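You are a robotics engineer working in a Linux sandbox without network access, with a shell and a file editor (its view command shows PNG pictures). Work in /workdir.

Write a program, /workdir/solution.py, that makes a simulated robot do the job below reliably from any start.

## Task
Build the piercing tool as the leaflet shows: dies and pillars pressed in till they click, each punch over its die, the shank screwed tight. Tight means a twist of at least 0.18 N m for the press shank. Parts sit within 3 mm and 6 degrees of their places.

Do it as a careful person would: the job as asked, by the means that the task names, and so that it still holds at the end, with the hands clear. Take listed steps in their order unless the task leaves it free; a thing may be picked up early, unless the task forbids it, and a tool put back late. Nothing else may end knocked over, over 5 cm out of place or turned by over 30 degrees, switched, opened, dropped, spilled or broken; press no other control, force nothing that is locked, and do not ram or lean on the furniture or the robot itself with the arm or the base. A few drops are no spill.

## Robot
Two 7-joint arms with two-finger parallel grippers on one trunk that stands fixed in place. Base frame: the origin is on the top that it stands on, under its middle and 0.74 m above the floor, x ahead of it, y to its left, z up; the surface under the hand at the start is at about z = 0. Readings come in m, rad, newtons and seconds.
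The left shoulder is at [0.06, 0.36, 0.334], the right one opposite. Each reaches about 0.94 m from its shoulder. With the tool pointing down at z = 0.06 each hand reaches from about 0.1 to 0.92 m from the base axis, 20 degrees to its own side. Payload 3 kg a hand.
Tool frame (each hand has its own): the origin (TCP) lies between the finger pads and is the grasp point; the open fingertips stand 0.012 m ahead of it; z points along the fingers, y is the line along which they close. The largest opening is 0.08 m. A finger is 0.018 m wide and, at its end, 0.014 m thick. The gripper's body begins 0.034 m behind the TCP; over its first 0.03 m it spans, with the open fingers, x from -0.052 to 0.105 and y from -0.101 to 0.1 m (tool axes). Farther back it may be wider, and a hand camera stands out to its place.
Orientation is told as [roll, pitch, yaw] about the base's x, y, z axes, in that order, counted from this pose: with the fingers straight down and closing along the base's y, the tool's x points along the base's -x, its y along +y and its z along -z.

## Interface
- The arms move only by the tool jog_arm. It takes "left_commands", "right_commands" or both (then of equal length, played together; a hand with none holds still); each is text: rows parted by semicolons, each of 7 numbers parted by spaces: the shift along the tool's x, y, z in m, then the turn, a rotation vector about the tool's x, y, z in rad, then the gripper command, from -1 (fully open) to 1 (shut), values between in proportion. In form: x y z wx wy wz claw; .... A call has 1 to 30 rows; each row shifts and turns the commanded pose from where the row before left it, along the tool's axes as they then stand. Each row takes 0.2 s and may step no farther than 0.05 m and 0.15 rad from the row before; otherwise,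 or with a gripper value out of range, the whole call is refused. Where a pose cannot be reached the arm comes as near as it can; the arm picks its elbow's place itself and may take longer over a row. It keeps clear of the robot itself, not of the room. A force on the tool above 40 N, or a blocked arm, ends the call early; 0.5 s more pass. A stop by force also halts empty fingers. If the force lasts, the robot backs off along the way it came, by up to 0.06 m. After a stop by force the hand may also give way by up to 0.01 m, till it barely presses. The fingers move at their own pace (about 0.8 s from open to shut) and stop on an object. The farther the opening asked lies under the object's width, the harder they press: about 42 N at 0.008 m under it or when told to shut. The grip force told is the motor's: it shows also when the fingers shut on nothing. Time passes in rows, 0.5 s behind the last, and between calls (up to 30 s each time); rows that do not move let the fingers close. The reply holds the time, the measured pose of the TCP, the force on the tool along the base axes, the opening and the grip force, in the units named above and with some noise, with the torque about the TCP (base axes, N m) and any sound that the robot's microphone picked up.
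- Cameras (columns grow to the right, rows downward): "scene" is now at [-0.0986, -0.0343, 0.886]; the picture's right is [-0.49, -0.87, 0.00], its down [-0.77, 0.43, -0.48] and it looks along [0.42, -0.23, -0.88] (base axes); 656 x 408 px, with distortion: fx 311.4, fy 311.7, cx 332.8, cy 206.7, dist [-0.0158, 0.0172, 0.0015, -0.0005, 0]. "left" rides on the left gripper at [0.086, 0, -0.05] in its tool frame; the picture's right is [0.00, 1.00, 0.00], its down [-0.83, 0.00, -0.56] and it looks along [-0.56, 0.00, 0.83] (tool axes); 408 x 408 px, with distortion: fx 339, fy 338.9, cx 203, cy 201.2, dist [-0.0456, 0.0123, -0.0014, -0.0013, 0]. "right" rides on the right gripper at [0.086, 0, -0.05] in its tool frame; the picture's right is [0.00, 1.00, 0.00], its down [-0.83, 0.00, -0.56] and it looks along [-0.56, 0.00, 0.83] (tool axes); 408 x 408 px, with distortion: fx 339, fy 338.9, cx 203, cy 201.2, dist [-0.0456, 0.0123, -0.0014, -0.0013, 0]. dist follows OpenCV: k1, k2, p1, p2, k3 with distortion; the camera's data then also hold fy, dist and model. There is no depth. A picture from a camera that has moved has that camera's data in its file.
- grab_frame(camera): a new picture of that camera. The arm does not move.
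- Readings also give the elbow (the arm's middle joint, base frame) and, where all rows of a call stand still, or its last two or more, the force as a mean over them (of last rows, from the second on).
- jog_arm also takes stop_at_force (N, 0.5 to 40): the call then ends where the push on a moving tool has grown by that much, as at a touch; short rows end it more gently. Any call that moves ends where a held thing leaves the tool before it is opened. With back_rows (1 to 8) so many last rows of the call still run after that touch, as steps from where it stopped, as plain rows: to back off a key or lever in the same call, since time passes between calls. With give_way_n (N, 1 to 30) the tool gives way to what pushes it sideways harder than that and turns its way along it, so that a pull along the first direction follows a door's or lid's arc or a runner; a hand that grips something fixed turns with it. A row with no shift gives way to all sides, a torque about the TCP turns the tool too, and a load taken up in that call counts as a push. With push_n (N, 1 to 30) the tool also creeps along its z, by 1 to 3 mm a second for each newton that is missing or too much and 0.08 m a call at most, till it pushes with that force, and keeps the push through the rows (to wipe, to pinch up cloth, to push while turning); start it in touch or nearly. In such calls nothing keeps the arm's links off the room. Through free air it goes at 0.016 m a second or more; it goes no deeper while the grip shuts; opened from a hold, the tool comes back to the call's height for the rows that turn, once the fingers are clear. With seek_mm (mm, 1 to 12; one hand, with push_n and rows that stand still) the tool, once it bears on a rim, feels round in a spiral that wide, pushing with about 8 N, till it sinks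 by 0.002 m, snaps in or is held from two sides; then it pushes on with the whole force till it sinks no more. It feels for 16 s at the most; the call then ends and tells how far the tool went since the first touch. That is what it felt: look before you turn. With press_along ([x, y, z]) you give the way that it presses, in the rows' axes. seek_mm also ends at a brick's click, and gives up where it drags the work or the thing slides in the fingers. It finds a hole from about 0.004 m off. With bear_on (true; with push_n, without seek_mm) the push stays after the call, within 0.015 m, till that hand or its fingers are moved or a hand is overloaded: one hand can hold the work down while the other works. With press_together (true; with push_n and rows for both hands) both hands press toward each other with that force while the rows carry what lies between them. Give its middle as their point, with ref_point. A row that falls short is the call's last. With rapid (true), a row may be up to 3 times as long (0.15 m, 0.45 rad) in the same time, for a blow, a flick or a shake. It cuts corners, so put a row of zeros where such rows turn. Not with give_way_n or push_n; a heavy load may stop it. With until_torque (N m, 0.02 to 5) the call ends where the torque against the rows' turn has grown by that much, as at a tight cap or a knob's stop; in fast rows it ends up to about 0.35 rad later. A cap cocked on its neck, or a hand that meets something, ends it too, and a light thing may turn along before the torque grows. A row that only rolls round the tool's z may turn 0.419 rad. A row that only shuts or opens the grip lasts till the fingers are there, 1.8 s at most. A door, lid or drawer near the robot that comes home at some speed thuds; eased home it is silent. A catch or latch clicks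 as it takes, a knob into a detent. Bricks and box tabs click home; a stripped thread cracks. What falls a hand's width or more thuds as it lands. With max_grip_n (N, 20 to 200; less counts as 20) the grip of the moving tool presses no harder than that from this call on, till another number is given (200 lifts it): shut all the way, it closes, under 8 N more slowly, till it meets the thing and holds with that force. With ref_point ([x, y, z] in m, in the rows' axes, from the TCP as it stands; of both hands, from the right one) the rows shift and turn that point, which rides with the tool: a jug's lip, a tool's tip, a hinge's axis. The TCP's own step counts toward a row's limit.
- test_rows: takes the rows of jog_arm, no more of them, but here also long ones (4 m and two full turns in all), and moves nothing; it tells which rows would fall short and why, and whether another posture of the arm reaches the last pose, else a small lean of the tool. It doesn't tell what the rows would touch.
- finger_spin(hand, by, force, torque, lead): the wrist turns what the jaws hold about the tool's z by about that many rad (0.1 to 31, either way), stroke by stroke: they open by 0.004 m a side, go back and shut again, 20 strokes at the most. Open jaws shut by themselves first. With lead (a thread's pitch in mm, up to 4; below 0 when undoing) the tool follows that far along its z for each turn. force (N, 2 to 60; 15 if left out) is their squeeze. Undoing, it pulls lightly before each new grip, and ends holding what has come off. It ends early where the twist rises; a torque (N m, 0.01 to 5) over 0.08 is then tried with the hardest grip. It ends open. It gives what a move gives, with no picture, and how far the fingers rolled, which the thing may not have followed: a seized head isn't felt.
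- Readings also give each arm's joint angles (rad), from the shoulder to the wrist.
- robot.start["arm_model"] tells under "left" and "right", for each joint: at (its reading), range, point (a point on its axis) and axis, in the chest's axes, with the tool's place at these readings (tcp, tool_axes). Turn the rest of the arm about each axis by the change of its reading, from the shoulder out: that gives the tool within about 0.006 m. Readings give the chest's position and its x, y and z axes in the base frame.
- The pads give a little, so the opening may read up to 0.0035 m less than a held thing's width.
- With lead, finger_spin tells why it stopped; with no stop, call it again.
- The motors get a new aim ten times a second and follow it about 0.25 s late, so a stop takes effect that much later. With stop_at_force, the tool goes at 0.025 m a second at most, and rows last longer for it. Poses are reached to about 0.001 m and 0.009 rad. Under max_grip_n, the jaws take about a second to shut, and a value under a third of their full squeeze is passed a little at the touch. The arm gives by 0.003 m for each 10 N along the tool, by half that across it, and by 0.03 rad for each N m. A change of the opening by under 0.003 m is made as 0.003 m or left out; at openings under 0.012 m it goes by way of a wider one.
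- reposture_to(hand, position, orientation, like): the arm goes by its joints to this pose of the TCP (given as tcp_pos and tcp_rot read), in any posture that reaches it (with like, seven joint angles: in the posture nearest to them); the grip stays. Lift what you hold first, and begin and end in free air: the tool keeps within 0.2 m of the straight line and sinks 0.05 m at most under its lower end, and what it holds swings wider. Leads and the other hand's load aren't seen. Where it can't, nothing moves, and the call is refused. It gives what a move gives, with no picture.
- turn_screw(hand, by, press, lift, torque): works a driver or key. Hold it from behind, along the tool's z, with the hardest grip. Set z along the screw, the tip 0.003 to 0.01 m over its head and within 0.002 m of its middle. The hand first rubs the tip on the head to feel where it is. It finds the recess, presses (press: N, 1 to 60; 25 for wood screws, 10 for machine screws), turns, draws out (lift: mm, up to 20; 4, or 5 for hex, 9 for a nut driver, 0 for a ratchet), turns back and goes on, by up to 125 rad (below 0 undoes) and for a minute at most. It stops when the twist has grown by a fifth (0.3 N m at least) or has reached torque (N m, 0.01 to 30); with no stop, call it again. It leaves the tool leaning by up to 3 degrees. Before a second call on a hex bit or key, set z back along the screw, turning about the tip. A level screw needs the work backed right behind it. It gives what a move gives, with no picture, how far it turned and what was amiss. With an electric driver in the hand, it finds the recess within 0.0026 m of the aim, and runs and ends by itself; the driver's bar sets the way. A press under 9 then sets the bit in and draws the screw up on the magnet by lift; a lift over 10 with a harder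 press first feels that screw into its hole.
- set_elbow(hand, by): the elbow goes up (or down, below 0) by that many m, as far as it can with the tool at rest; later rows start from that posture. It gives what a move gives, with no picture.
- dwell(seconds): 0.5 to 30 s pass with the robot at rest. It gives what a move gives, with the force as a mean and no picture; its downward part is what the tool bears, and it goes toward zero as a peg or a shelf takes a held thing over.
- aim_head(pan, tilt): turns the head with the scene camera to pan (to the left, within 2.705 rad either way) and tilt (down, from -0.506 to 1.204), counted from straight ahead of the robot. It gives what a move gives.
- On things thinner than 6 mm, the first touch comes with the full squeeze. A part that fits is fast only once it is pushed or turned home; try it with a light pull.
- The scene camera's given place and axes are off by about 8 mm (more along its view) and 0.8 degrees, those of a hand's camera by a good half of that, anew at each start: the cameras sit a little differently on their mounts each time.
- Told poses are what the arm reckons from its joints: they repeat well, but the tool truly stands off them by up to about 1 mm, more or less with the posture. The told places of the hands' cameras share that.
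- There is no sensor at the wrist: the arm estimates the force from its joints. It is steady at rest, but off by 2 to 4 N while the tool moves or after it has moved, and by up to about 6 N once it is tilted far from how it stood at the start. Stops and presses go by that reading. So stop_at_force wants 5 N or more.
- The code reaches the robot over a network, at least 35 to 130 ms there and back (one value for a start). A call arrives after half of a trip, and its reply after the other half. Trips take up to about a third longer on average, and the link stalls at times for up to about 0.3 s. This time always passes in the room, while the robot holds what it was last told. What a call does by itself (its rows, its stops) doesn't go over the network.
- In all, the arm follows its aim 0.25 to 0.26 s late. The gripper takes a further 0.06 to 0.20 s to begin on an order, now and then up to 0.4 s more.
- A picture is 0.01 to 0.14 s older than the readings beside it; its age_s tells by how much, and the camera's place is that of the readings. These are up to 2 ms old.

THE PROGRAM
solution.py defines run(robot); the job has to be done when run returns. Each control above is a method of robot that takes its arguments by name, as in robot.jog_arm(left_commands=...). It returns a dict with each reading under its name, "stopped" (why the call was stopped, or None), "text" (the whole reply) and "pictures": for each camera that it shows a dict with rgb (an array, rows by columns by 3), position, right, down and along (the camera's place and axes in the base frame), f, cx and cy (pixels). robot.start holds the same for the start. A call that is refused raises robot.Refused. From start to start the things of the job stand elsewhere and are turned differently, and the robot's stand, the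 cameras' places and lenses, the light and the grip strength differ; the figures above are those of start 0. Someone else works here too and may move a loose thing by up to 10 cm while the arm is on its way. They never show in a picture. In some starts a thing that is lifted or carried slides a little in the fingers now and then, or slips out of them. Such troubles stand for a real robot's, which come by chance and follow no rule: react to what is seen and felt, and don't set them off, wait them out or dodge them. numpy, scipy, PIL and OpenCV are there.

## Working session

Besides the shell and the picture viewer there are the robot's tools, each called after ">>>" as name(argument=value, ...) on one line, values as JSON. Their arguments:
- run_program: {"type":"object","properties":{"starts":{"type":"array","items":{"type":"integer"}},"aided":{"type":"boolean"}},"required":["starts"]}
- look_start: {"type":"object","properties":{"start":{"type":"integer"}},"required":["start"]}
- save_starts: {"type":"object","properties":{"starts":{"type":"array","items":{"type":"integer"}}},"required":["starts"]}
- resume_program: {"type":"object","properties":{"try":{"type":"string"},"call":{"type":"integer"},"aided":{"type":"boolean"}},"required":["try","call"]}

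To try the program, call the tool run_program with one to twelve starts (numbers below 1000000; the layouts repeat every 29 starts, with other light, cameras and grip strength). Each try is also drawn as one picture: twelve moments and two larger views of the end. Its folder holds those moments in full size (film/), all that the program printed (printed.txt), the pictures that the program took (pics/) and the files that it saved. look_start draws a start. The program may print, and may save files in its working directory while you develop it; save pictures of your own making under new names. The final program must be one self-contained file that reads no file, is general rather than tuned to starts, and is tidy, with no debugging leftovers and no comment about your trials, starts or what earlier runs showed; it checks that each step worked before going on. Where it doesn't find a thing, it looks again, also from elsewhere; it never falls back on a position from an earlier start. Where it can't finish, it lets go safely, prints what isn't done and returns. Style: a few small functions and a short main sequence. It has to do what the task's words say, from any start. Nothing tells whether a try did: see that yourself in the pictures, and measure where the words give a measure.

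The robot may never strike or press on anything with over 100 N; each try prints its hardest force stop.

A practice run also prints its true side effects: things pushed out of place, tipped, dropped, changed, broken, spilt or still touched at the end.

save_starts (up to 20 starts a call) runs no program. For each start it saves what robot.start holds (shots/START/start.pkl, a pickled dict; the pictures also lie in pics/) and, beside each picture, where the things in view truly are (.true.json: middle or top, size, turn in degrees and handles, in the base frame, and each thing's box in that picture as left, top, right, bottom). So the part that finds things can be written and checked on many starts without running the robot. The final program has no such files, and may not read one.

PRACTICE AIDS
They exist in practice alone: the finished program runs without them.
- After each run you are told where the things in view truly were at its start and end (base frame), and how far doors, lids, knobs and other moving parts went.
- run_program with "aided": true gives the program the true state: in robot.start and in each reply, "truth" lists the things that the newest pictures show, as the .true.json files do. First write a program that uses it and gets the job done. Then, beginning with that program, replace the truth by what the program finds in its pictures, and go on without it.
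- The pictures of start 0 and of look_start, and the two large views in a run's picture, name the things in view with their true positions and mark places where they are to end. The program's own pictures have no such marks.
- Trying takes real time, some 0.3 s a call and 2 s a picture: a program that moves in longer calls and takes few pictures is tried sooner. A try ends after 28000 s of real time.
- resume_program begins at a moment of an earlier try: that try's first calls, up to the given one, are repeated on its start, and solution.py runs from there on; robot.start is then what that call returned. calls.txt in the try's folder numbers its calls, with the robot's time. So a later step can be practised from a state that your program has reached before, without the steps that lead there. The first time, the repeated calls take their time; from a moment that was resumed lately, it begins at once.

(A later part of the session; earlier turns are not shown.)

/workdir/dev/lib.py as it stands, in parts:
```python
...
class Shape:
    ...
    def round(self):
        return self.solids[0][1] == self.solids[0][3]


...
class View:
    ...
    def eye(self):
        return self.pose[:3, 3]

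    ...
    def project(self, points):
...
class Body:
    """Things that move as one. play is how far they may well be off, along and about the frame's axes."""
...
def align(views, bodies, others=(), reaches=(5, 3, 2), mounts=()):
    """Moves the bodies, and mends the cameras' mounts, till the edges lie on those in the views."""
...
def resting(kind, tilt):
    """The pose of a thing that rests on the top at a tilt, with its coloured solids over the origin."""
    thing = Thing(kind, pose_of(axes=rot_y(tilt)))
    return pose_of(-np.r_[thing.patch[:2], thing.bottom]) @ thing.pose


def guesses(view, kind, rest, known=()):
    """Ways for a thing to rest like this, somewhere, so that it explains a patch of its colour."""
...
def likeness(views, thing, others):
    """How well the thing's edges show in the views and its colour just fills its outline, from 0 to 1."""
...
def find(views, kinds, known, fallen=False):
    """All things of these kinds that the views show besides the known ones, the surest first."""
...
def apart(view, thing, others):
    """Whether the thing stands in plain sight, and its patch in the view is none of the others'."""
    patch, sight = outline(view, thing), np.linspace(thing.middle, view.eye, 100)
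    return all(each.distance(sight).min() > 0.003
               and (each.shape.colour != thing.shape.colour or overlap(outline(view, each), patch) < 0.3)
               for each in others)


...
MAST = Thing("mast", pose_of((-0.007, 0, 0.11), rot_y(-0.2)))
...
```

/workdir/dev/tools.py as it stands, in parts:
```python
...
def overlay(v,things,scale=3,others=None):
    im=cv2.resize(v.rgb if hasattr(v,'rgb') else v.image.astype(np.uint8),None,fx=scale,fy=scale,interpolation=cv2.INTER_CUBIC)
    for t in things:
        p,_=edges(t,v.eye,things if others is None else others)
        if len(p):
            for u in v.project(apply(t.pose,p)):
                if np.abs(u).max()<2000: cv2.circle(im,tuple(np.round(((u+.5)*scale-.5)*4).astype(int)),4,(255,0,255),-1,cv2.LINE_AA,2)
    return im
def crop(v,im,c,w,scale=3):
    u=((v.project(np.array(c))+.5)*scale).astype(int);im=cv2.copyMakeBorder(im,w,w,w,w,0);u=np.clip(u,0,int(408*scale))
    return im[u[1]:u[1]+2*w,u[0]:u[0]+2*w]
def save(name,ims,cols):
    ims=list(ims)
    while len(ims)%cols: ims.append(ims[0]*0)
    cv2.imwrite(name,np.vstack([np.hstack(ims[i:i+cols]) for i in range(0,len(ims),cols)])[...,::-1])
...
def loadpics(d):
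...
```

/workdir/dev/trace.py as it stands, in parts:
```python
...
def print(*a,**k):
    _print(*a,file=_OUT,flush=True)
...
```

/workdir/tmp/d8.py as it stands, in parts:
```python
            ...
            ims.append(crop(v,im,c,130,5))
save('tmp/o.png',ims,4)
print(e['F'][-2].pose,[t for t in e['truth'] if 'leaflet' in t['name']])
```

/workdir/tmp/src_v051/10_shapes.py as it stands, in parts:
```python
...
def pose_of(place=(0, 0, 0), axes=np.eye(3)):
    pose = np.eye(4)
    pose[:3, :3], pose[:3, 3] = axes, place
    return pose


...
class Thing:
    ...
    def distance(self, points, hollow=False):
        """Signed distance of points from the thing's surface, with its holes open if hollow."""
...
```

```bash
cd /workdir && cat src/50_planning.py
```

```text
# ---------------------------------------------------------------- choosing grips

GRIPS = {  # the TCP's height over a part's foot (mm)
    "large die": 20, "small die": 20, "pillar": 84, "collar": 14.5, "stripper": 14, "spring": 23,
    "punch plate": 30, "large punch": 63, "small punch": 63, "shank": 21}
SLANTS = (0, 0.25, -0.25, 0.5, -0.5, 0.75, 1)  # above 0, the camera's side of the hand is up


@dataclass(order=True)
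class Reach:
    """A way for an arm to come straight down to a tool pose from a posture above it."""
    cost: float = np.inf
    arm: Arm = field(default=None, compare=False)
    tool: np.ndarray = field(default=None, compare=False)
    posture: np.ndarray = field(default=None, compare=False)


@dataclass(order=True)
class Carry:
    """A way to take a part, with the tool at grip in the part's frame, and to put it elsewhere."""
    cost: float = np.inf
    part: Thing = field(default=None, compare=False)
    grip: np.ndarray = field(default=None, compare=False)
    take: Reach = None
    put: Reach = None

    @property
    def goal(self):
        return self.put.tool @ inv(self.grip)


def hang_of(kind):
    """How far under the TCP a held part may reach; a plate's end may swing down."""
    return GRIPS[kind] * MM + 0.6 * SHAPES[kind].solids[0][1] * (not SHAPES[kind].round)


def above(tool, hang):
    """The pose over a tool pose at which something that hangs so far under the TCP can travel."""
    return raised(tool, max(0.025, TRAVEL_FLOOR + 0.025 + hang - tool[2, 3]))


def crowding(arm, tools, things, opening, hang):
    """The cost of each tool pose for lack of room for the hand, the fingers and the camera's sight."""
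    places, axes = tools[:, None, :3, 3] + np.outer([0, 0.015, 0.03], UP), tools[:, None, :3, :3]
    sight = np.c_[np.linspace(arm.camera[:3, 3], [0.025, 0, 0.6 * hang], 8), np.zeros(8)]
    hand, fingers, sight = (placed(balls, places, axes) for balls in (LINK_BALLS[6], finger_balls(opening), sight))
    return (3 * lack(np.minimum(gap_to_things(hand, things), lowest(hand)).min(1), 0.001, 0.012)
            + 3 * lack(np.minimum(gap_to_things(fingers, things), lowest(fingers) + 0.001).min(1), 0.001, 0.004)
            + (gap_to_things(sight, things)[:, 2] < 0.008))


def repeats(rig, arm, tools):
    """The cost of each tool pose for having been tried before in this step, or for having proved out of reach."""
    def like(reaches, weights):
        return sum(norm((tools - each.tool)[:, :3] * weights, axis=(1, 2)) < 0.7 for each in reaches if each.arm is arm)

    return 4 * like(rig.tried, [1, 1, 1, 20]) + 12 * like(rig.barred, [0, 0, 4, 20]) + np.zeros(len(tools))


def best_reach(rig, arm, options, things, opening, hang=0.015, limit=np.inf, start=None):
    """The cheapest of the options (cost, tool pose) under a limit."""
    costs, tools = (np.array(column) for column in zip(*options))
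    slants, best = np.arccos(np.clip(-tools[:, 2, 2], -1, 1)), Reach()
    costs = costs + 2.5 * slants + crowding(arm, tools, things, opening, hang) + repeats(rig, arm, tools)
    for i in np.argsort(costs):
        if costs[i] < min(best.cost - 0.1, limit):
            cost, posture = rig.stance(arm, [above(tools[i], hang), tools[i]], start)
            best = min(best, Reach(costs[i] + cost, arm, tools[i], posture))
    return best


def turned(kind, pose):
    """A thing's pose, and all those that look the same."""
    thing = Thing(kind, pose)
    ends = [pose, thing.reversed][:1 + (thing.lying and len(thing.shape.solids) == 1)]
    return [end @ pose_of(axes=rot_z(turn)) for end in ends for turn in (TURNS if thing.shape.round else [0])]


def grip_at(aside, height, turn, slant):
    """The tool's pose in a part's frame, with the TCP at a height and set back so far from the part's axis (mm)."""
    return pose_of(axes=rot_z(turn)) @ pose_of((aside * np.sign(slant) * MM, 0, height * MM), rot_y(slant) @ DOWN)


def grips(part, slants=SLANTS):
    turns = {"stripper": TURNS[::12], "punch plate": TURNS[::2]}.get(part.kind, [0])
    return [grip_at(0, GRIPS[part.kind] + 6 * abs(slant), turn, slant) for slant in slants for turn in turns]


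def relay_grips(part):
    """Lists of grips for moving a part that stands; one hard by an arm's base goes ever nearer the pads' corners."""
    height = min(GRIPS[part.kind] + 6, part.shape.height / MM + 1)
    return [grips(part)] + [[grip_at(aside, height + higher, 0, slant) for slant in (-0.53, -0.6, -0.7, 1, 1.15)]
                            for aside, higher in ((5, 0), (9, 0), (13.5, 4)) if part.shape.round]


def lying_grips(part):
    """Lists of grips for a part that has fallen over: as it is to stand, near either end, and by both ends."""
    def grip(height, slant):
        return grip_at(15 - apply(rest, UP * height * MM)[2] / MM, height, 0, slant)

    rest, length = resting(part.kind, TOPPLED[part.kind][1]), float(part.shape.height / MM)
    ways = [[grip(height, slant) for slant in (0.6, 0.82, 1.07, 1.32, 1.57, 1.82, 2.07, -0.7, -0.9)]
            for height in [TOPPLED[part.kind][0]] + [20] * (length > 50) + [80] * (length > 90)]
    return ways + [[grip(length / 2, np.pi / 2) @ pose_of(axes=rot_z(turn)) for turn in TURNS[6::12]]]


def span(part, grip):
    """The width between the pads in a grip."""
    height = grip[2, 3] - 0.003
    solid = min(part.shape.solids, key=lambda solid: max(solid[5] - height, height - solid[6]))
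    return part.shape.height if abs(grip[2, 1]) > 0.7 else 2 * solid[2]


def plan_take(rig, arm, part, grip, things, limit=np.inf):
    options, opening = [(0, pose @ grip) for pose in turned(part.kind, part.pose)], span(part, grip) + 0.014
    return best_reach(rig, arm, options, things, opening, hang_of(part.kind), limit) if opening < 0.08 else Reach()


def awkwardness(rig, part, things):
    """The cost of the best plain grip on a part among these things."""
    cost = np.inf
    for grip, arm in product(grips(part), rig.arms):
        cost = min(cost, plan_take(rig, arm, part, grip, things, cost).cost)
    return cost


def plan_carry(rig, part, goals, ways, limit=np.inf):
    """The best way, under a limit, to take a part by one of the grips to one of the goals (cost, pose)."""
    best, hang, things = Carry(), hang_of(part.kind), rig.around(part)
    for grip, arm in product(ways, rig.arms):
        take = plan_take(rig, arm, part, grip, things, limit)
        if take.cost < limit:
            puts = [(extra, pose @ grip) for extra, goal in goals for pose in turned(part.kind, goal)]
            put = best_reach(rig, arm, puts, things, span(part, grip) + 0.008, hang, limit - take.cost, take.posture)
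            if take.cost + put.cost < limit:
                best = Carry(limit := take.cost + put.cost, part, grip, take, put)
    return best


def clearance(rig, part, pose):
    """How far a part at that pose would stand from everything else."""
    return min(thing.distance(apply(pose, rims(part.kind)[::5, :3])).min() for thing in rig.around(part))


def free_spots(rig, part, lying=False, arm=None):
    """Costs and poses for putting a part down in the open, near the shoe and in an arm's reach; the best first."""
    spots, places = [], np.mgrid[0.16:0.62:0.04, -0.52:0.53:0.04, :1].reshape(3, -1).T
    rest = resting(part.kind, TOPPLED[part.kind][1]) if lying else np.eye(4)
    for place, turn in product(places, TURNS[::3] if Thing(part.kind, rest).headed else [0]):
        if 0.1 < (way := norm(place - rig.built[0].place)) < 0.35 and (not arm or norm(place - arm.shoulder) < 0.75):
            pose = pose_of(place, rot_z(turn)) @ rest
            spots.append((4 * lack(clearance(rig, part, pose), 0.015, 0.09) + 2 * way, pose))
    return [spot for spot in sorted(spots, key=lambda spot: spot[0]) if spot[0] < np.inf]


def leaning(part, spots):
    """The spots for a squat part, tilted no farther than that it drops back onto its foot."""
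    lean = resting(part.kind, 0.7 * np.arctan2(part.shape.width, part.shape.height))
    return [(cost, pose @ pose_of(axes=rot_z(turn)) @ lean)
            for cost, pose in spots for turn in TURNS[::3] if part.shape.height < 0.04]


def plan_relay(rig, part, goals, slants, limit=np.inf):
    """The best way, under a limit, to take a part to a spot from which it can go on to one of the goals."""
    def onward(pose):
        twin = Thing(part.kind, pose)
        return plan_carry(rig.without(part), twin, goals, grips(twin, slants), limit).cost

    spots = []
    for arm in rig.arms:
        rated = ((cost + onward(pose), pose) for cost, pose in free_spots(rig, part, arm=arm)[:30:2])
        spots += islice((spot for spot in rated if spot[0] < np.inf), 4)
    if part.lying:
        choices = [(places, lying_grips(part)[0]) for places in (spots, leaning(part, spots))]
        choices += product([free_spots(rig, part, True)[:24:2]], lying_grips(part))
    else:
        choices = [(spots, ways) for ways in relay_grips(part)]
    for places, ways in choices:
        if places and ((best := plan_carry(rig, part, places, ways, limit)).part or limit < np.inf):
            return best
    return Carry()


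def plan_riddance(rig, arm):
    """The best reach for putting down what a hand holds: as it is held, or else with the hand upright."""
    part, grip, hang = arm.load, inv(arm.load.pose), hang_of(arm.load.kind)
    lying = Thing(part.kind, arm.pose @ part.pose).lying and part.kind in TOPPLED
    spots = [(cost, pose) for cost, spot in free_spots(rig, part, lying, arm)[:60] for pose in turned(part.kind, spot)]
    for options in ([(cost, pose @ grip) for cost, pose in spots],
                    [(cost, pose_of([*pose[:2, 3], 0.014], rot_z(turn) @ DOWN))
                     for cost, pose in spots[::8] for turn in TURNS[::6]]):
        if options and (reach := best_reach(rig, arm, options, rig.around(), arm.opening + 0.01, hang)).arm:
            return reach
    raise Trouble(f"there is nowhere to put the {part.kind}")


def plan_touch(rig, part, opening=0, offsets=(0,)):
    """The best reach for setting the fingertips on a part's top, at one of these offsets from its middle."""
    along = part.pose[:3, 2 * part.lying] * [1, 1, 0]
    options = [(5.5 * abs(slant) + 40 * abs(offset),
                pose_of([*part.middle[:2], part.top] + along * offset, rot_z(turn) @ rot_y(slant) @ DOWN)
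                @ pose_of((0.006 * np.sign(slant), 0, -0.012)))
               for offset, turn, slant in product(offsets, TURNS, SLANTS)]
    reach = min((best_reach(rig, arm, options, rig.around(part), opening) for arm in rig.arms),
                key=lambda reach: reach.cost + (2 * norm(reach.arm.pose[:3, 3] - part.place) if reach.arm else 0))
    if reach.arm is None:
        raise Trouble(f"no hand reaches the top of the {part.kind}")
    return reach


def plan_drag(rig, part, reach):
    """The shift that takes a part, under the fingertips, to where it is best gripped."""
    def cost(shift):
        twin, tool = Thing(part.kind, pose_of(shift) @ part.pose), pose_of(shift) @ reach.tool
        gap = min(clearance(rig, part, pose_of(shift * share) @ part.pose) for share in (0.4, 0.7, 1))
        hand = crowding(reach.arm, np.array([tool]), things, 0, 0.015)[0]
        if gap < least or hand + rig.stance(reach.arm, [reach.tool, tool])[0] == np.inf:
            return np.inf
        base = min(norm((arm.shoulder - twin.place)[:2]) for arm in rig.arms)
        return hand + lack(gap, -0.01, 0.04) + min(awkwardness(rig, twin, things), 20) - 20 * base

    things, least = rig.around(part), min(0.008, clearance(rig, part, part.pose) + 0.002)
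    shifts = [rot_z(turn)[:, 0] * length for turn in TURNS for length in (0.05, 0.1)]
    costs = [cost(shift) for shift in shifts]
    if min(costs) == np.inf:
        raise Trouble(f"the {part.kind} is hemmed in")
    return shifts[np.argmin(costs)]
```

```bash
cd /workdir && cat > tmp/c1.py <<'E'
import sys; sys.path[:0]=['/workdir/dev']
from tools import *
V=loadpics('052_start2003')
print(len(V))
for i,v in enumerate(V[:80]): print(i,v.name,np.round(v.tool[:3,3],3),np.round(v.tool[:3,2],2), np.round(v.project(np.array([.155,.35,.013]))))
E
python3 tmp/c1.py; awk 'NR>=149 && NR<=420 && $4=="jog_arm"{printf "%s:%s ", $1,$2}' runs/052_start2003/calls.txt
```

```text
232
0 000_left [0.366 0.493 0.322] [ 0.  0. -1.] [  -4. -242.]
1 000_right [0.61  0.077 0.324] [ 0. -0. -1.] [ 1211. -1693.]
2 016_left [0.351 0.538 0.39 ] [-0.28 -0.49 -0.83] [258.  46.]
3 019_left [0.641 0.487 0.391] [-0.28 -0.49 -0.83] [449. -22.]
4 023_left [0.588 0.173 0.39 ] [-0.48 -0.28 -0.83] [463.  31.]
5 027_left [0.373 0.22  0.391] [-0.56 -0.   -0.83] [297.  75.]
6 030_left [0.157 0.118 0.391] [-0.49  0.28 -0.83] [348. 147.]
7 034_left [ 0.338 -0.072  0.39 ] [-0.48  0.28 -0.83] [396. -30.]
8 039_right [ 0.351 -0.538  0.39 ] [-0.28  0.48 -0.83] [ 395. -387.]
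9 048_right [ 0.641 -0.488  0.39 ] [-0.28  0.48 -0.83] [ 203. -460.]
10 052_right [ 0.587 -0.172  0.39 ] [-0.48  0.28 -0.83] [ 369. -216.]
11 056_right [ 0.373 -0.22   0.39 ] [-0.56 -0.   -0.83] [600.  78.]
12 059_right [ 0.157 -0.118  0.39 ] [-0.49 -0.28 -0.83] [484. 394.]
13 063_right [0.338 0.072 0.39 ] [-0.49 -0.28 -0.83] [437. 218.]
14 067_right [0.312 0.007 0.242] [ 0.01 -0.   -1.  ] [ 897. -556.]
15 071_right [0.312 0.007 0.241] [-0.  0. -1.] [261. 352.]
16 074_right [0.311 0.007 0.242] [-0.  0. -1.] [-344.  -67.]
17 078_right [0.312 0.007 0.152] [-0. -0. -1.] [-649.  -92.]
18 081_right [0.312 0.007 0.152] [-0.  0. -1.] [271. 419.]
19 085_right [0.312 0.006 0.152] [ 0.01 -0.   -1.  ] [ 1810. -1256.]
20 094_right [0.178 0.303 0.15 ] [-0.44  0.26 -0.86] [151.  91.]
21 097_right [0.179 0.302 0.056] [-0.44  0.26 -0.86] [135. 256.]
22 1000_left [0.263 0.482 0.33 ] [-0.48 -0.28 -0.83] [154. 105.]
23 1005_left [-0.016  0.442  0.33 ] [ 0.49 -0.28 -0.83] [198.  77.]
24 1009_left [0.337 0.503 0.39 ] [ 0.   -0.56 -0.83] [335. 121.]
25 1012_left [0.606 0.447 0.39 ] [ 0.28 -0.48 -0.83] [508. 327.]
26 1015_left [0.558 0.155 0.39 ] [ 0.   -0.56 -0.83] [485. 369.]
27 1018_left [0.36  0.218 0.39 ] [-0.28 -0.49 -0.83] [378. 240.]
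28 1022_left [0.149 0.063 0.39 ] [-0.28  0.48 -0.83] [309.  56.]
29 1027_left [ 0.33  -0.127  0.39 ] [-0.28  0.48 -0.83] [ 266. -123.]
30 1034_right [ 0.38  -0.461  0.391] [-0.56  0.01 -0.83] [767.  73.]
31 1037_right [ 0.649 -0.374  0.391] [-0.28 -0.48 -0.83] [758. 493.]
32 1040_right [ 0.558 -0.068  0.39 ] [-0.   -0.56 -0.83] [483. 519.]
33 1043_right [ 0.359 -0.143  0.39 ] [-0.28 -0.49 -0.83] [496. 458.]
34 1046_right [ 0.15  -0.063  0.39 ] [-0.28 -0.49 -0.83] [345. 484.]
35 1049_right [0.329 0.126 0.39 ] [-0.28 -0.48 -0.83] [388. 307.]
36 1056_left [0.2   0.363 0.331] [-0.48  0.28 -0.83] [174. 210.]
37 1059_left [0.246 0.275 0.331] [-0.48  0.28 -0.83] [217. 140.]
38 1062_left [0.26  0.504 0.33 ] [-0.56  0.   -0.83] [ 74. 150.]
39 1066_left [0.033 0.451 0.33 ] [-0.   -0.56 -0.83] [102. 152.]
40 1071_left [0.392 0.465 0.39 ] [-0.56  0.   -0.83] [120.  61.]
41 1074_left [0.66  0.377 0.391] [-0.28  0.48 -0.83] [-114.   71.]
42 1077_left [0.569 0.073 0.39 ] [ 0.    0.56 -0.83] [-89.  35.]
43 1080_left [0.37  0.147 0.39 ] [-0.28  0.48 -0.83] [142.  28.]
44 1083_left [0.176 0.126 0.39 ] [-0.48 -0.28 -0.83] [349. 298.]
45 1086_left [ 0.339 -0.048  0.39 ] [-0.28 -0.48 -0.83] [453. 407.]
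46 1089_right [ 0.348 -0.507  0.39 ] [-0.    0.56 -0.83] [  66. -378.]
47 1092_right [ 0.617 -0.451  0.39 ] [ 0.28  0.48 -0.83] [-367.  -95.]
48 1099_right [ 0.569 -0.157  0.39 ] [ 0.    0.56 -0.83] [ -89. -127.]
49 1102_right [ 0.37  -0.222  0.39 ] [-0.28  0.48 -0.83] [ 273. -191.]
50 1105_right [ 0.176 -0.126  0.39 ] [-0.48  0.28 -0.83] [483.  51.]
51 1108_right [0.34  0.049 0.39 ] [-0.28  0.48 -0.83] [195. -22.]
52 114_right [0.241 0.307 0.33 ] [-0.56  0.   -0.83] [239. 166.]
53 118_right [0.331 0.315 0.33 ] [-0.48  0.28 -0.83] [156.  95.]
54 131_left [0.13  0.409 0.332] [-0.48 -0.28 -0.83] [150. 228.]
55 136_left [0.189 0.164 0.33 ] [-0.48  0.28 -0.83] [322. 135.]
56 139_left [0.406 0.532 0.39 ] [-0.48 -0.27 -0.83] [179.   9.]
57 144_left [0.679 0.499 0.39 ] [-0.28 -0.48 -0.83] [468. -42.]
58 147_left [0.625 0.183 0.391] [-0.48 -0.28 -0.83] [469.   4.]
59 150_left [0.412 0.231 0.391] [-0.56  0.   -0.83] [288.  47.]
60 154_left [0.196 0.129 0.39 ] [-0.49  0.28 -0.83] [325. 128.]
61 157_left [ 0.376 -0.061  0.39 ] [-0.49  0.28 -0.83] [376. -46.]
62 160_right [ 0.406 -0.533  0.39 ] [-0.48  0.28 -0.83] [ 650. -232.]
63 163_right [ 0.679 -0.499  0.39 ] [-0.28  0.49 -0.83] [ 181. -472.]
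64 171_right [ 0.625 -0.183  0.391] [-0.48  0.28 -0.83] [ 359. -242.]
65 175_right [ 0.41  -0.231  0.39 ] [-0.56  0.   -0.83] [607.  53.]
66 178_right [ 0.195 -0.131  0.391] [-0.48 -0.28 -0.83] [507. 374.]
67 181_right [0.375 0.06  0.391] [-0.48 -0.28 -0.83] [458. 200.]
68 186_left [0.17  0.43  0.331] [-0.48 -0.28 -0.83] [152. 192.]
69 194_left [0.016 0.476 0.33 ] [ 0.28 -0.48 -0.83] [156.  89.]
70 198_left [0.216 0.263 0.33 ] [-0.48  0.28 -0.83] [240. 157.]
71 201_left [0.284 0.483 0.33 ] [-0.56  0.   -0.83] [ 92. 130.]
72 205_left [0.334 0.512 0.39 ] [-0.56  0.   -0.83] [ 86. 103.]
73 208_left [0.618 0.44  0.39 ] [-0.49  0.28 -0.83] [-14. -20.]
74 211_left [0.533 0.125 0.391] [-0.28  0.49 -0.83] [ 52. -40.]
75 214_left [0.313 0.195 0.39 ] [-0.28  0.48 -0.83] [160.  77.]
76 217_left [0.119 0.13  0.391] [-0.48  0.28 -0.83] [353. 176.]
77 221_left [ 0.299 -0.06   0.39 ] [-0.49  0.28 -0.83] [402.  -0.]
78 224_right [ 0.314 -0.55   0.39 ] [-0.28  0.48 -0.83] [ 419. -378.]
79 227_right [ 0.604 -0.499  0.39 ] [-0.28  0.48 -0.83] [ 228. -460.]
334:685.4 392:806.3 402:822.4 
```

```bash
cd /workdir && cat > tmp/c2.py <<'E'
import sys; sys.path[:0]=['/workdir/dev']
from tools import *
V={v.name:v for v in loadpics('052_start2003')}
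ims=[]
for n in ['094_right','097_right','114_right','118_right','131_left','136_left','186_left','194_left','198_left','201_left','1000_left','1005_left']:
    v=V[n];im=overlay(v,[],3);im=crop(v,im,[.155,.35,.013],200,3)
    ims.append(cv2.putText(np.ascontiguousarray(im),n,(3,16),0,.6,(255,255,0),2))
save('tmp/o.png',ims,4)
E
python3 tmp/c2.py
```

```text
(no output)
```

View /workdir/tmp/o.png

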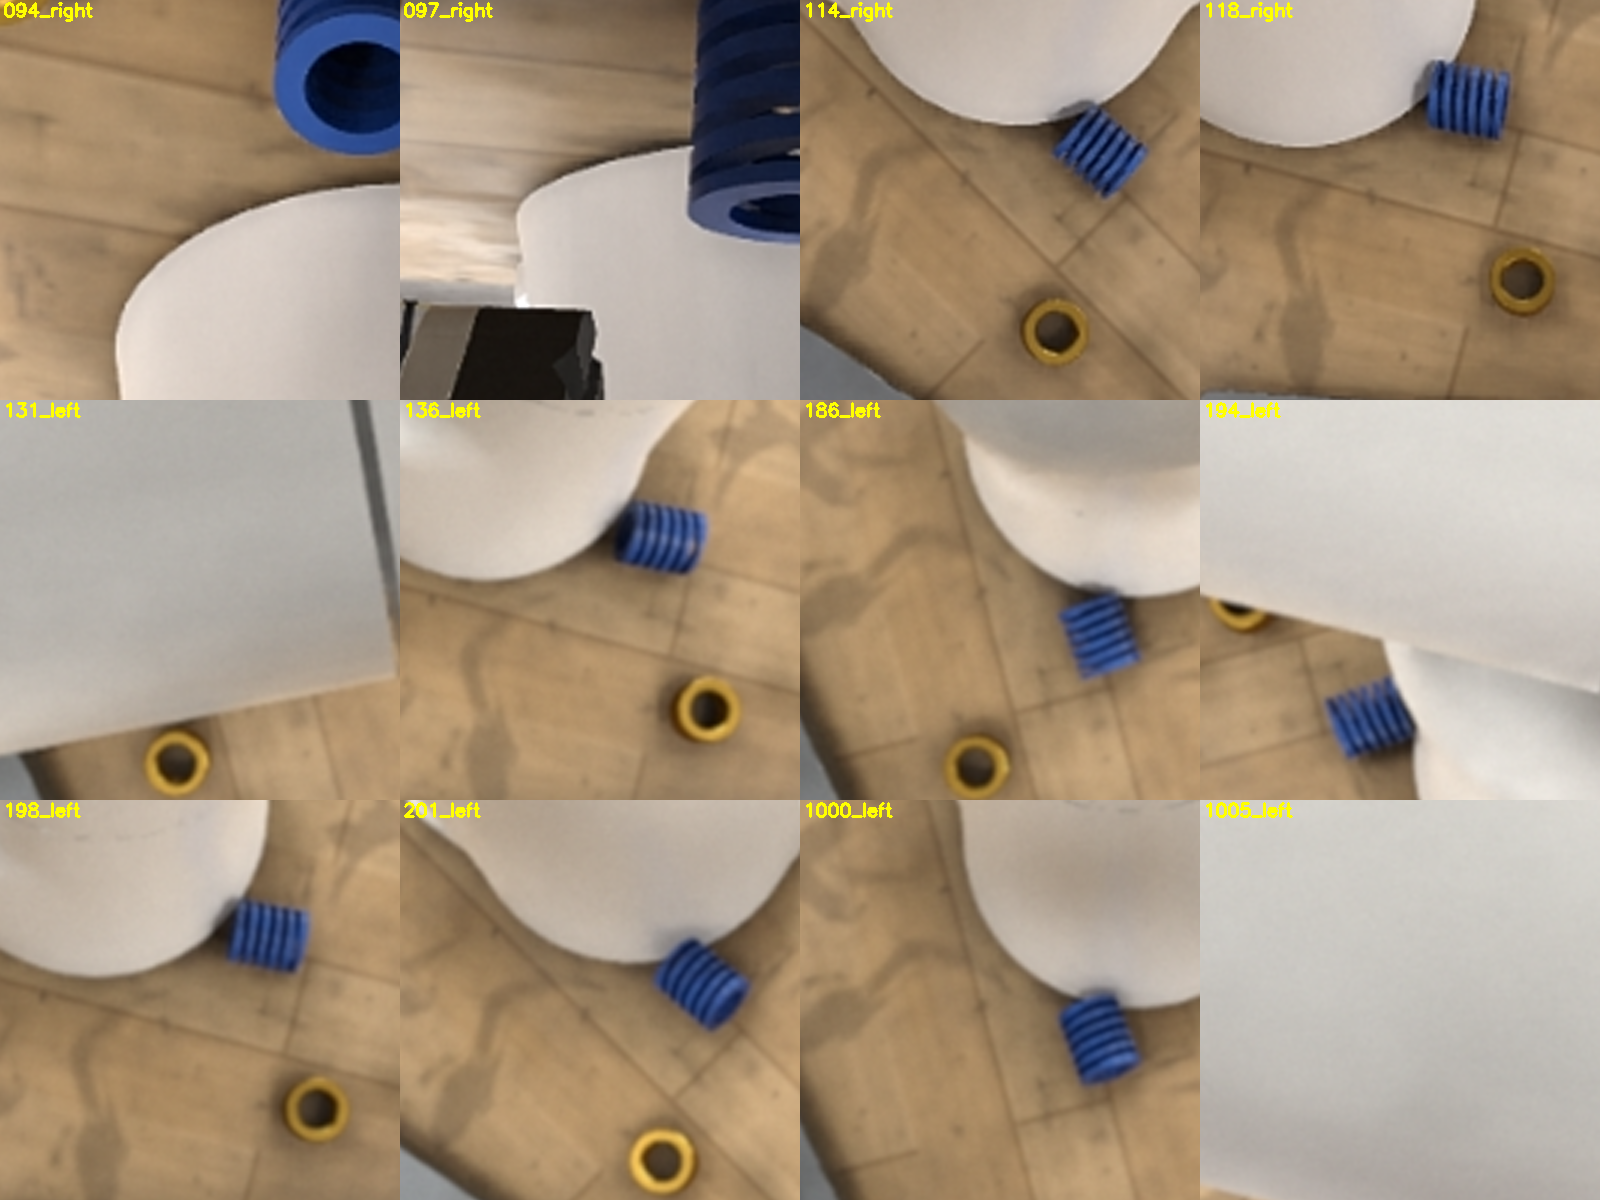

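```bash
cd /workdir && cat src/25_finding.py; sed -n 1,140p src/10_shapes.py
```

```text
# ---------------------------------------------------------------- finding things

SEEN = 0.33  # the support at which a thing counts as being there
SHELVES = ("holder", "shoe", "stripper")  # what a part may come to lie on
TOPPLED = {  # how far from its foot a part that has fallen over is gripped (mm), and the tilts at which it may rest
    "large die": (23, 1.571), "small die": (23, 1.571, 0.75), "pillar": (60, 1.571), "collar": (10, 1.571),
    "spring": (25, 1.571), "large punch": (60, 1.513), "small punch": (60, 1.494), "shank": (29, 1.983)}


def find_leaflet(views):
    """The sheet that leans back from the robot, and the ground behind it, where other people's things lie."""
    def score(tries, _):
        points = sheet @ rot_z(-tries[:, 2]) + tries[:, None] * [1, 1, 0]
        return sum(view.at(view.colours["white"] - 3.0 * view.colours["wood"], points).sum(1) for view in views)

    lean = nudge([0, 0, 0.133, 1.06, 0, 0])
    sheet = apply(lean, np.mgrid[-0.2:0.201:0.05, -0.14:0.141:0.056, :1].reshape(3, -1).T)
    tries = np.random.default_rng(0).uniform([0.2, -0.5, -2.8], [0.9, 0.5, -0.35], (5000, 3))
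    x, y, heading = evolve(tries, score, np.outer([0.03, 0.02, 0.01, 0.005, 0.002], [1, 1, 4]))
    foot = pose_of((x, y, 0), rot_z(heading))
    return [Thing("leaflet", foot @ lean), Thing("far side", foot @ pose_of(axes=rot_z(np.pi / 2)))]


def claim(view, thing):
    """The mask of a known thing, but for those patches on the shoe's face that are too dark or light to be it."""
    mask = np.max([cover(view, outline(view, thing, i), 7) for i in range(len(thing.shape.solids))], axis=0)
    if thing.kind == "shoe" and (mask * view.free).any():
        rows, columns = np.nonzero(mask * view.free)
        face = thing.distance(view.ground(np.c_[columns, rows], thing.top) - UP * 0.005, hollow=True) < -0.003
        light = np.log(view.image[rows, columns].sum(-1) + 12)
        mask[rows, columns] = ~face | (abs(light - np.median(light)) < 0.25)
    return mask


def blobs(view, colour, known):
    """The convex outlines of a colour's patches, away from the known things."""
    taken = [claim(view, thing) for thing in known if thing.shape.colour == colour]
    mask = (view.colours[colour] * view.free * (sum(taken) == 0)).astype(np.uint8)
    mask = cv2.morphologyEx(mask, cv2.MORPH_CLOSE, np.ones((3, 3)))
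    outlines = cv2.findContours(mask, cv2.RETR_EXTERNAL, cv2.CHAIN_APPROX_SIMPLE)[0]
    return [cv2.convexHull(each).astype(np.float32) for each in outlines if cv2.contourArea(each) > 20]


@cache
def hull_points(kind, *numbers):
    return np.vstack([rim(solid, z)[0] for solid in (SHAPES[kind].solids[i] for i in numbers)
                      for z in np.linspace(*solid[5:], 2 + int((solid[6] - solid[5]) / 0.05))])


def outline(view, thing, *numbers):
    """The convex outline of some of the thing's solids, or of its coloured ones, as far as it is before the camera."""
    points = apply(thing.pose, hull_points(thing.kind, *numbers or thing.faces))
    pixels = view.project(points[apply(inv(view.pose), points)[:, 2] > 0.01])
    return cv2.convexHull(pixels.astype(np.float32)) if len(pixels) else np.full((1, 1, 2), -99, np.float32)


def cover(view, outline, spread=1):
    """The mask of what lies within an outline, drawn with a pen so many pixels wide."""
    mask = cv2.fillConvexPoly(np.zeros(view.image.shape[:2], np.uint8), outline.round().astype(np.int32), 1)
    return cv2.dilate(mask, np.ones((spread, spread)))


def overlap(a, b):
    shared = cv2.intersectConvexConvex(a, b)[0]
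    return shared / (cv2.contourArea(a) + cv2.contourArea(b) - shared)


def resting(kind, tilt):
    """The pose of a thing that rests on the top at a tilt, with its coloured solids over the origin."""
    thing = Thing(kind, pose_of(axes=rot_y(tilt)))
    return pose_of(-np.r_[thing.patch[:2], thing.bottom]) @ thing.pose


def guesses(view, kind, rest, known=()):
    """Ways for a thing to rest like this, somewhere, so that it explains a patch of its colour."""
    model, found = Thing(kind, rest), []
    for blob in blobs(view, model.shape.colour, known):
        centre, sides, angle = cv2.minAreaRect(view.ground(blob, model.patch[2])[:, :2].astype(np.float32))
        turns = TURNS if model.lying else [0]
        heading = np.radians(angle + 90 * (sides[1] > sides[0]))
        things = [Thing(kind, pose_of((*centre, 0), rot_z(heading + turn)) @ rest) for turn in turns]
        things = [thing for thing in things if overlap(outline(view, thing), blob) > 0.45]
        found += things if len(things) < 4 else sorted(things, key=lambda thing: -support([view], [thing]))[:4]
    return found


def tumbled(thing):
    """The thing as it is and, as a short one looks much alike whichever way it lies, in the other ways."""
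    rests = [np.eye(4)] + [pose_of(axes=rot_z(turn)) @ resting(thing.kind, tilt)
                           for tilt in TOPPLED[thing.kind][1:] for turn in TURNS[::3]]
    return [copy(thing)] + [Thing(thing.kind, pose_of([*thing.middle[:2], thing.bottom]) @ rest)
                            for rest in rests if thing.shape.height < 0.03]


def likeness(views, thing, others):
    """How well the thing's edges show in the views and its colour just fills its outline, from 0 to 1."""
    hits = shown = 0
    for view in views:
        patch, colour = outline(view, thing), view.colours[thing.shape.colour] * view.free
        hits += (cover(view, patch) * colour).sum()
        shown += np.maximum(cover(view, patch) * view.free, cover(view, patch, 7) * colour).sum()
    return support(views, [thing], others) * min(hits / (shown + 1) / 0.6, 1)


def turn_about(views, thing, others, margin=0):
    """Turns a plate end for end if its holes show better so; tells whether it did."""
    twin = Thing(thing.kind, thing.pose @ pose_of(axes=rot_z(np.pi)))
    others = [each for each in others if each is not thing]
    if better := not thing.shape.round and support(views, [twin], others) > support(views, [thing], others) + margin:
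        thing.pose = twin.pose
    return better


def level_under(thing, known):
    """The height of what lies under a thing's middle: a plate, or else the top."""
    return max([0] + [each.top for each in known if each.kind in SHELVES
                      and each.distance([*thing.middle[:2], each.middle[2]]) < 0])


def find(views, kinds, known, fallen=False):
    """All things of these kinds that the views show besides the known ones, the surest first."""
    found, rests = [], [(kind, np.eye(4)) for kind in kinds if fallen or kind != "pillar"]
    rests += [(kind, resting(kind, tilt)) for kind in kinds if fallen for tilt in TOPPLED.get(kind, ())[1:]]
    levels = [0] + [each.top for each in known if fallen and each.kind in SHELVES]
    for view, (kind, rest), level in product(views, rests, levels):
        for thing in guesses(view, kind, raised(rest, level), known):
            if apart(view, thing, known) and level_under(thing, known) == level:
                align([view], [Body([thing])], known, (8, 4, 2))
                rivals = [score + 0.12 for score, rival, _ in found if alike(thing, rival)]
                if likeness([view], thing, known) > max([0.3] + rivals):
                    align(views, [Body([thing])], known, (6, 3))
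                    turn_about(views, thing, known)
                    found.append((likeness(views, thing, known), thing, view))
    chosen = []
    for score, thing, view in sorted(found, key=lambda each: -each[0]):
        if score > SEEN and apart(view, thing, chosen):
            chosen.append(thing)
    return chosen


def unrest(view, pose):
    """How much a lying pillar's sheen changes along it just inside its foot: little, unless that is the tapered end."""
    x, y, _ = apply(inv(pose), view.eye)
    arc = rot_z(np.arctan2(y, x) + np.linspace(-0.8, 0.8, 24))[..., 0] * SHAPES["pillar"].width / 2
    strip = sample(view.image, view.project(apply(pose, arc + np.arange(2.5, 10, 0.33)[:, None, None] * UP * MM)))
    return np.median(norm(strip[4:] - strip[:-4], axis=-1).mean(1))


def apart(view, thing, others):
    """Whether the thing stands in plain sight, and its patch in the view is none of the others'."""
    patch, sight = outline(view, thing), np.linspace(thing.middle, view.eye, 100)
    return all(each.distance(sight).min() > 0.003
               and (each.shape.colour != thing.shape.colour or overlap(outline(view, each), patch) < 0.3)
               for each in others)


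def alike(a, b):
    axis = 2 if a.shape.round else 0
    return a.kind == b.kind and norm(a.place - b.place) < 0.006 and a.pose[:3, axis] @ b.pose[:3, axis] > 0.9


"""Builds the piercing tool in the leaflet's order, finding every part with the hand cameras.

Lengths are in metres, but for the shape tables (mm). A pose is a 4 x 4 matrix in the base frame.
"""
from contextlib import suppress
from copy import copy
from dataclasses import dataclass, field
from functools import cache, cached_property
from itertools import islice, pairwise, product

import cv2
import numpy as np
from scipy.sparse.csgraph import dijkstra
from scipy.spatial.distance import cdist
from scipy.spatial.transform import Rotation

MM = 0.001
UP = np.array([0.0, 0.0, 1.0])
DOWN = np.diag([-1.0, 1.0, -1.0])
TURNS = np.arange(24) * np.pi / 12
SIGHT_STEPS = np.r_[np.geomspace(0.5, 25, 18), 30:200:5] * MM


class Trouble(Exception):
    """A step did not work."""


class Loss(Trouble):
    """A thing was sought everywhere in vain."""


class Refusal(Trouble):
    """The robot would not make a move."""


MISHAPS = Trouble, ArithmeticError, ValueError, cv2.error  # a fit can break down on a poor picture


# ---------------------------------------------------------------- poses

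def rot_z(angle):
    c, s, o = np.cos(angle), np.sin(angle), np.zeros(np.shape(angle))
    return np.stack([c, -s, o, s, c, o, o, o, o + 1], -1).reshape(o.shape + (3, 3))


def rot_y(angle):
    c, s, o = np.cos(angle), np.sin(angle), np.zeros(np.shape(angle))
    return np.stack([c, o, s, o, o + 1, o, -s, o, c], -1).reshape(o.shape + (3, 3))


def pose_of(place=(0, 0, 0), axes=np.eye(3)):
    pose = np.eye(4)
    pose[:3, :3], pose[:3, 3] = axes, place
    return pose


def nudge(six):
    """The pose of a shift and a rotation vector."""
    return pose_of(six[:3], Rotation.from_rotvec(six[3:]).as_matrix())


def raised(pose, height):
    return pose_of(UP * height) @ pose


def apply(pose, points):
    return np.asarray(points) @ pose[:3, :3].T + pose[:3, 3]


def unit(vectors):
    return vectors / (np.linalg.norm(vectors, axis=-1, keepdims=True) + 1e-12)


inv, norm = np.linalg.inv, np.linalg.norm


# ---------------------------------------------------------------- shapes

def block(length, width, foot, top, corner=5, x=0, bevel=1):
    return np.array([x, length / 2, width / 2, corner, bevel, foot, top]) * MM


def rod(diameter, foot, top, bevel=1, x=0):
    return block(diameter, diameter, foot, top, diameter / 2, x, bevel)


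@dataclass
class Shape:
    """Upright blocks and rods. The first has the colour, and the holes (x, diameter), which go through or not."""
    colour: str
    solids: list
    holes: tuple = ()
    lead_in: float = 1
    through: bool = True
    berth: float = 0  # how far off the robot keeps by itself (m)
    smooth: tuple = (0, 0)  # the heights between which it shows no edge

    @property
    def height(self):
        return max(solid[6] for solid in self.solids)

    @property
    def width(self):
        return 2 * self.solids[0][2]

    @property
    def round(self):
        return self.solids[0][1] == self.solids[0][3]


SHAPES = {
    "shoe": Shape("grey", [block(150, 84, 0, 20)], ((-52, 16.25), (-16, 24.3), (16, 18.3), (52, 16.25)), 1, False),
    "holder": Shape("green", [block(208, 56, 0, 24)], ((-78, 18), (-26, 18), (26, 16), (78, 10)), 0.7, False),
    "stripper": Shape("grey", [block(134, 40, 0, 10)], ((-52, 16.6), (-16, 14.6), (16, 8.6), (52, 16.6))),
    "punch plate": Shape("orange", [block(138, 50, 0, 16), rod(8, 15, 36)],
                         ((-52, 16.4), (-16, 14.2), (16, 8.2), (52, 16.4))),
    "large die": Shape("grey", [rod(24, 0, 19)], ((0, 14.4),), 0),
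    "small die": Shape("grey", [rod(18, 0, 19)], ((0, 8.4),), 0),
    "pillar": Shape("grey", [rod(16, 0, 89.7), rod(11, 94, 94, 0)], smooth=(80, 93)),
    "collar": Shape("gold", [rod(26, 0, 12)], ((0, 16.7),)),
    "spring": Shape("blue", [rod(26, 0, 28, 0)], ((0, 16.7),)),
    "large punch": Shape("gold", [rod(20, 52, 62, 0.6), rod(14, 0, 52, 0)]),
    "small punch": Shape("gold", [rod(16, 52, 62, 0.6), rod(8, 0, 52, 0)]),
    "shank": Shape("grey", [rod(50, 0, 6, 0.6), rod(25, 5, 23), rod(25, 25, 36, 2)]),
    "leaflet": Shape("grey", [block(420, 297, -4, 0)]),
    "far side": Shape("grey", [block(1200, 1200, 0, 270, x=750), block(80, 440, 0, 270, x=130),
                               block(140, 420, 0, 2, x=20)]),
    "arm base": Shape("grey", [rod(140, 0, 140), block(130, 130, 0, 100, 30, -60), block(150, 190, 0, 30, 30, -80)],
                      berth=0.031),
    "flange": Shape("grey", [block(180, 192, 0, 18, 20, -65)]),
    "mast foot": Shape("grey", [rod(100, 0, 100), block(180, 50, 85, 125, 10, -12)]),
    "mast": Shape("grey", [block(650, 40, 0, 900, x=-300)], berth=0.025),  # and the room behind it, a dead end
}


@dataclass(eq=False)
class Thing:
    kind: str
    pose: np.ndarray
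```

```bash
cd /workdir && cat > tmp/c3.py <<'E'
import sys; sys.path[:0]=['/workdir/dev']
from tools import *
V={v.name:v for v in loadpics('052_start2003')}
F=[Thing("mast foot", np.eye(4)), MAST]+[Thing(k,pose_of((.06,y,0))) for y in(.36,-.36) for k in('arm base','flange')]
names=['114_right','118_right','131_left','136_left','186_left','194_left','198_left','201_left']
rest=resting('spring',1.571)
for n in names:
    v=V[n]
    for t in guesses(v,'spring',rest,F):
        a=apart(v,t,F); align([v],[Body([t])],F,(8,4,2))
        print(n,np.round(t.middle,3),a,round(likeness([v],t,F),2),round(likeness([V[k] for k in names],t,F),2), [round(float(e.distance(np.linspace(t.middle,v.eye,100)).min()),3) for e in F])
for k in range(1,9):
    print(k,[(t.kind,np.round(t.middle,3),t.lying) for t in find([V[n] for n in names[:k]],['spring'],F,True)])
E
python3 tmp/c3.py; sed -n 140,260p src/10_shapes.py
```

```text
114_right [0.135 0.39  0.013] True 0.78 0.24 [0.348, 0.369, 0.011, 0.05, 0.65, 0.646]
114_right [0.135 0.39  0.013] True 0.77 0.23 [0.348, 0.369, 0.011, 0.05, 0.65, 0.646]
114_right [0.135 0.39  0.013] True 0.78 0.23 [0.348, 0.369, 0.011, 0.05, 0.65, 0.646]
114_right [0.135 0.39  0.013] True 0.78 0.23 [0.348, 0.369, 0.011, 0.05, 0.65, 0.646]
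118_right [0.133 0.392 0.013] True 0.67 0.2 [0.364, 0.391, 0.009, 0.048, 0.662, 0.656]
118_right [0.133 0.392 0.013] True 0.67 0.2 [0.364, 0.391, 0.009, 0.048, 0.663, 0.656]
118_right [0.134 0.394 0.013] True 0.83 0.21 [0.366, 0.394, 0.012, 0.049, 0.665, 0.658]
118_right [0.134 0.394 0.013] True 0.82 0.21 [0.366, 0.394, 0.012, 0.049, 0.665, 0.658]
136_left [0.144 0.383 0.013] True 0.71 0.26 [0.284, 0.255, 0.015, 0.059, 0.556, 0.586]
136_left [0.144 0.383 0.013] True 0.71 0.27 [0.284, 0.255, 0.015, 0.059, 0.556, 0.586]
136_left [0.144 0.383 0.013] True 0.71 0.26 [0.284, 0.255, 0.015, 0.059, 0.556, 0.586]
136_left [0.144 0.383 0.013] True 0.71 0.26 [0.284, 0.255, 0.015, 0.059, 0.556, 0.586]
186_left [0.147 0.392 0.013] True 0.86 0.29 [0.368, 0.398, 0.02, 0.062, 0.668, 0.661]
186_left [0.147 0.392 0.013] True 0.88 0.29 [0.369, 0.398, 0.021, 0.062, 0.668, 0.661]
186_left [0.145 0.391 0.013] True 0.63 0.3 [0.367, 0.396, 0.019, 0.06, 0.666, 0.66]
186_left [0.145 0.391 0.013] True 0.63 0.3 [0.367, 0.396, 0.019, 0.06, 0.666, 0.66]
194_left [0.141 0.397 0.013] False 0.81 0.25 [0.371, 0.4, 0.0, 0.053, 0.671, 0.665]
194_left [0.141 0.397 0.013] False 0.82 0.25 [0.371, 0.4, 0.0, 0.053, 0.671, 0.665]
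194_left [0.141 0.395 0.013] False 0.8 0.26 [0.37, 0.399, -0.001, 0.053, 0.67, 0.663]
194_left [0.141 0.395 0.013] False 0.8 0.26 [0.37, 0.399, -0.001, 0.053, 0.67, 0.663]
198_left [0.146 0.387 0.013] True 0.73 0.29 [0.336, 0.345, 0.02, 0.061, 0.634, 0.637]
198_left [0.146 0.387 0.013] True 0.74 0.29 [0.336, 0.345, 0.02, 0.061, 0.634, 0.637]
198_left [0.143 0.382 0.013] True 0.48 0.2 [0.333, 0.345, 0.016, 0.058, 0.632, 0.634]
198_left [0.145 0.387 0.013] True 0.51 0.27 [0.337, 0.345, 0.019, 0.06, 0.634, 0.637]
201_left [0.149 0.392 0.013] True 0.78 0.3 [0.369, 0.408, 0.024, 0.064, 0.668, 0.661]
201_left [0.149 0.392 0.013] True 0.78 0.3 [0.369, 0.408, 0.024, 0.064, 0.668, 0.661]
201_left [0.149 0.392 0.013] True 0.78 0.29 [0.369, 0.408, 0.024, 0.064, 0.668, 0.661]
201_left [0.149 0.392 0.013] True 0.78 0.29 [0.369, 0.408, 0.024, 0.064, 0.668, 0.661]
1 [('spring', array([0.135, 0.39 , 0.013]), np.True_)]
2 [('spring', array([0.134, 0.393, 0.013]), np.True_)]
3 [('spring', array([0.134, 0.393, 0.013]), np.True_)]
4 []
5 []
6 []
7 []
8 []

    @property
    def shape(self):
        return SHAPES[self.kind]

    @property
    def place(self):
        return self.pose[:3, 3]

    @property
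    def middle(self):
        return apply(self.pose, UP * self.shape.height / 2)

    @property
    def top(self):
        return apply(self.pose, rims(self.kind)[:, :3])[:, 2].max()

    @property
    def bottom(self):
        return apply(self.pose, rims(self.kind)[:, :3])[:, 2].min()

    @property
    def reversed(self):
        """The pose with the ends changed over."""
        return self.pose @ pose_of(UP * self.shape.height, DOWN)

    @property
    def lying(self):
        return abs(self.pose[2, 2]) < 0.9

    @property
    def headed(self):
        """Whether a turn about the vertical shows."""
        return self.lying or not self.shape.round

    @property
    def faces(self):
        """Which solids show the colour: the first, but bright steel mirrors the top where it faces that."""
        return {("pillar", False): (1,), ("shank", True): (1, 2)}.get((self.kind, self.lying), (0,))

    @property
    def patch(self):
        """The middle of what shows the colour."""
        return apply(self.pose, UP * np.mean([self.shape.solids[i][5:] for i in self.faces]))

    def distance(self, points, hollow=False):
        """Signed distance of points from the thing's surface, with its holes open if hollow."""
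        x, y, z = np.moveaxis(apply(inv(self.pose), points), -1, 0)
        nearest = np.inf
        for centre, half_x, half_y, corner, bevel, foot, top in self.shape.solids:
            flat = corner_distance(abs(x - centre) - half_x + corner, abs(y) - half_y + corner) - corner
            for hole_x, diameter in self.shape.holes if hollow else ():
                flat = np.maximum(flat, diameter / 2 * MM - np.hypot(x - hole_x * MM, y))
            tall = np.maximum(foot - z, z - top)
            nearest = np.minimum(nearest, np.maximum(corner_distance(flat, tall), (flat + tall + bevel) / np.sqrt(2)))
        return nearest


def corner_distance(a, b):
    return np.hypot(np.maximum(a, 0), np.maximum(b, 0)) + np.minimum(np.maximum(a, b), 0)


def rim(solid, z, inset=0):
    """Points round a solid at one height, and the rim's direction at each."""
    centre, (half_x, half_y, corner) = solid[0], solid[1:4] - inset
    if half_x == corner:
        turn = rot_z(np.arange(36) * np.pi / 18)
        return turn[:, :, 0] * corner + [centre, 0, z], turn[:, :, 1]
    xs, ys = np.linspace(-1, 1, 24) * (half_x - corner), np.linspace(-1, 1, 12) * (half_y - corner)
    points = [(x, s * half_y, z) for x in xs for s in (1, -1)] + [(s * half_x, y, z) for y in ys for s in (1, -1)]
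    return np.array(points) + [centre, 0, 0], np.repeat(np.eye(3)[:2], [48, 24], axis=0)


@cache
def rims(kind):
    """Points and directions of a kind's edges; a bevel has two."""
    shape, found = SHAPES[kind], []
    walls = [(solid, 1, (1, -1)) for solid in shape.solids]
    walls += [(np.r_[rod(size, 0, 0, shape.lead_in, x)[:5], shape.solids[0][5:]], -1, (1, -1)[:1 + shape.through])
              for x, size in shape.holes]
    for solid, inward, ends in walls:
        bevel = solid[4]
        for end, drop in product(ends, {0, bevel}):
            found.append(np.hstack(rim(solid, solid[5 + (end > 0)] - end * drop, inward * (bevel - drop))))
    found = np.unique(np.vstack(found), axis=0)
    return found[(found[:, 2] <= shape.smooth[0] * MM) | (found[:, 2] >= shape.smooth[1] * MM)]


def edges(thing, eye, others=()):
    """Points and directions (in the thing's frame) of the edges that can be seen from eye."""
    local_eye, found = apply(inv(thing.pose), eye), [rims(thing.kind)]
    for centre, radius, _, corner, _, foot, top in thing.shape.solids:
        x, y = local_eye[0] - centre, local_eye[1]
        if radius == corner and np.hypot(x, y) > 1.5 * radius:
            for side, z in product((1, -1), np.arange(foot + 2 * MM, top - MM, max(2 * MM, (top - foot) / 18))):
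                across = np.arctan2(y, x) + side * np.arccos(radius / np.hypot(x, y))
                found.append([centre + radius * np.cos(across), radius * np.sin(across), z, *UP])
    found = np.vstack(found)
    world = apply(thing.pose, found[:, :3])
    sight = world[:, None] + unit(eye - world)[:, None] * SIGHT_STEPS[:, None]
    near = [each for each in others if each is not thing and each.distance(sight[::8, ::4]).min() < 0.025]
    seen = np.all([each.distance(sight, hollow=True).min(1) > -0.02 * MM for each in (thing, *near)], axis=0)
    return found[seen, :3], found[seen, 3:]
```

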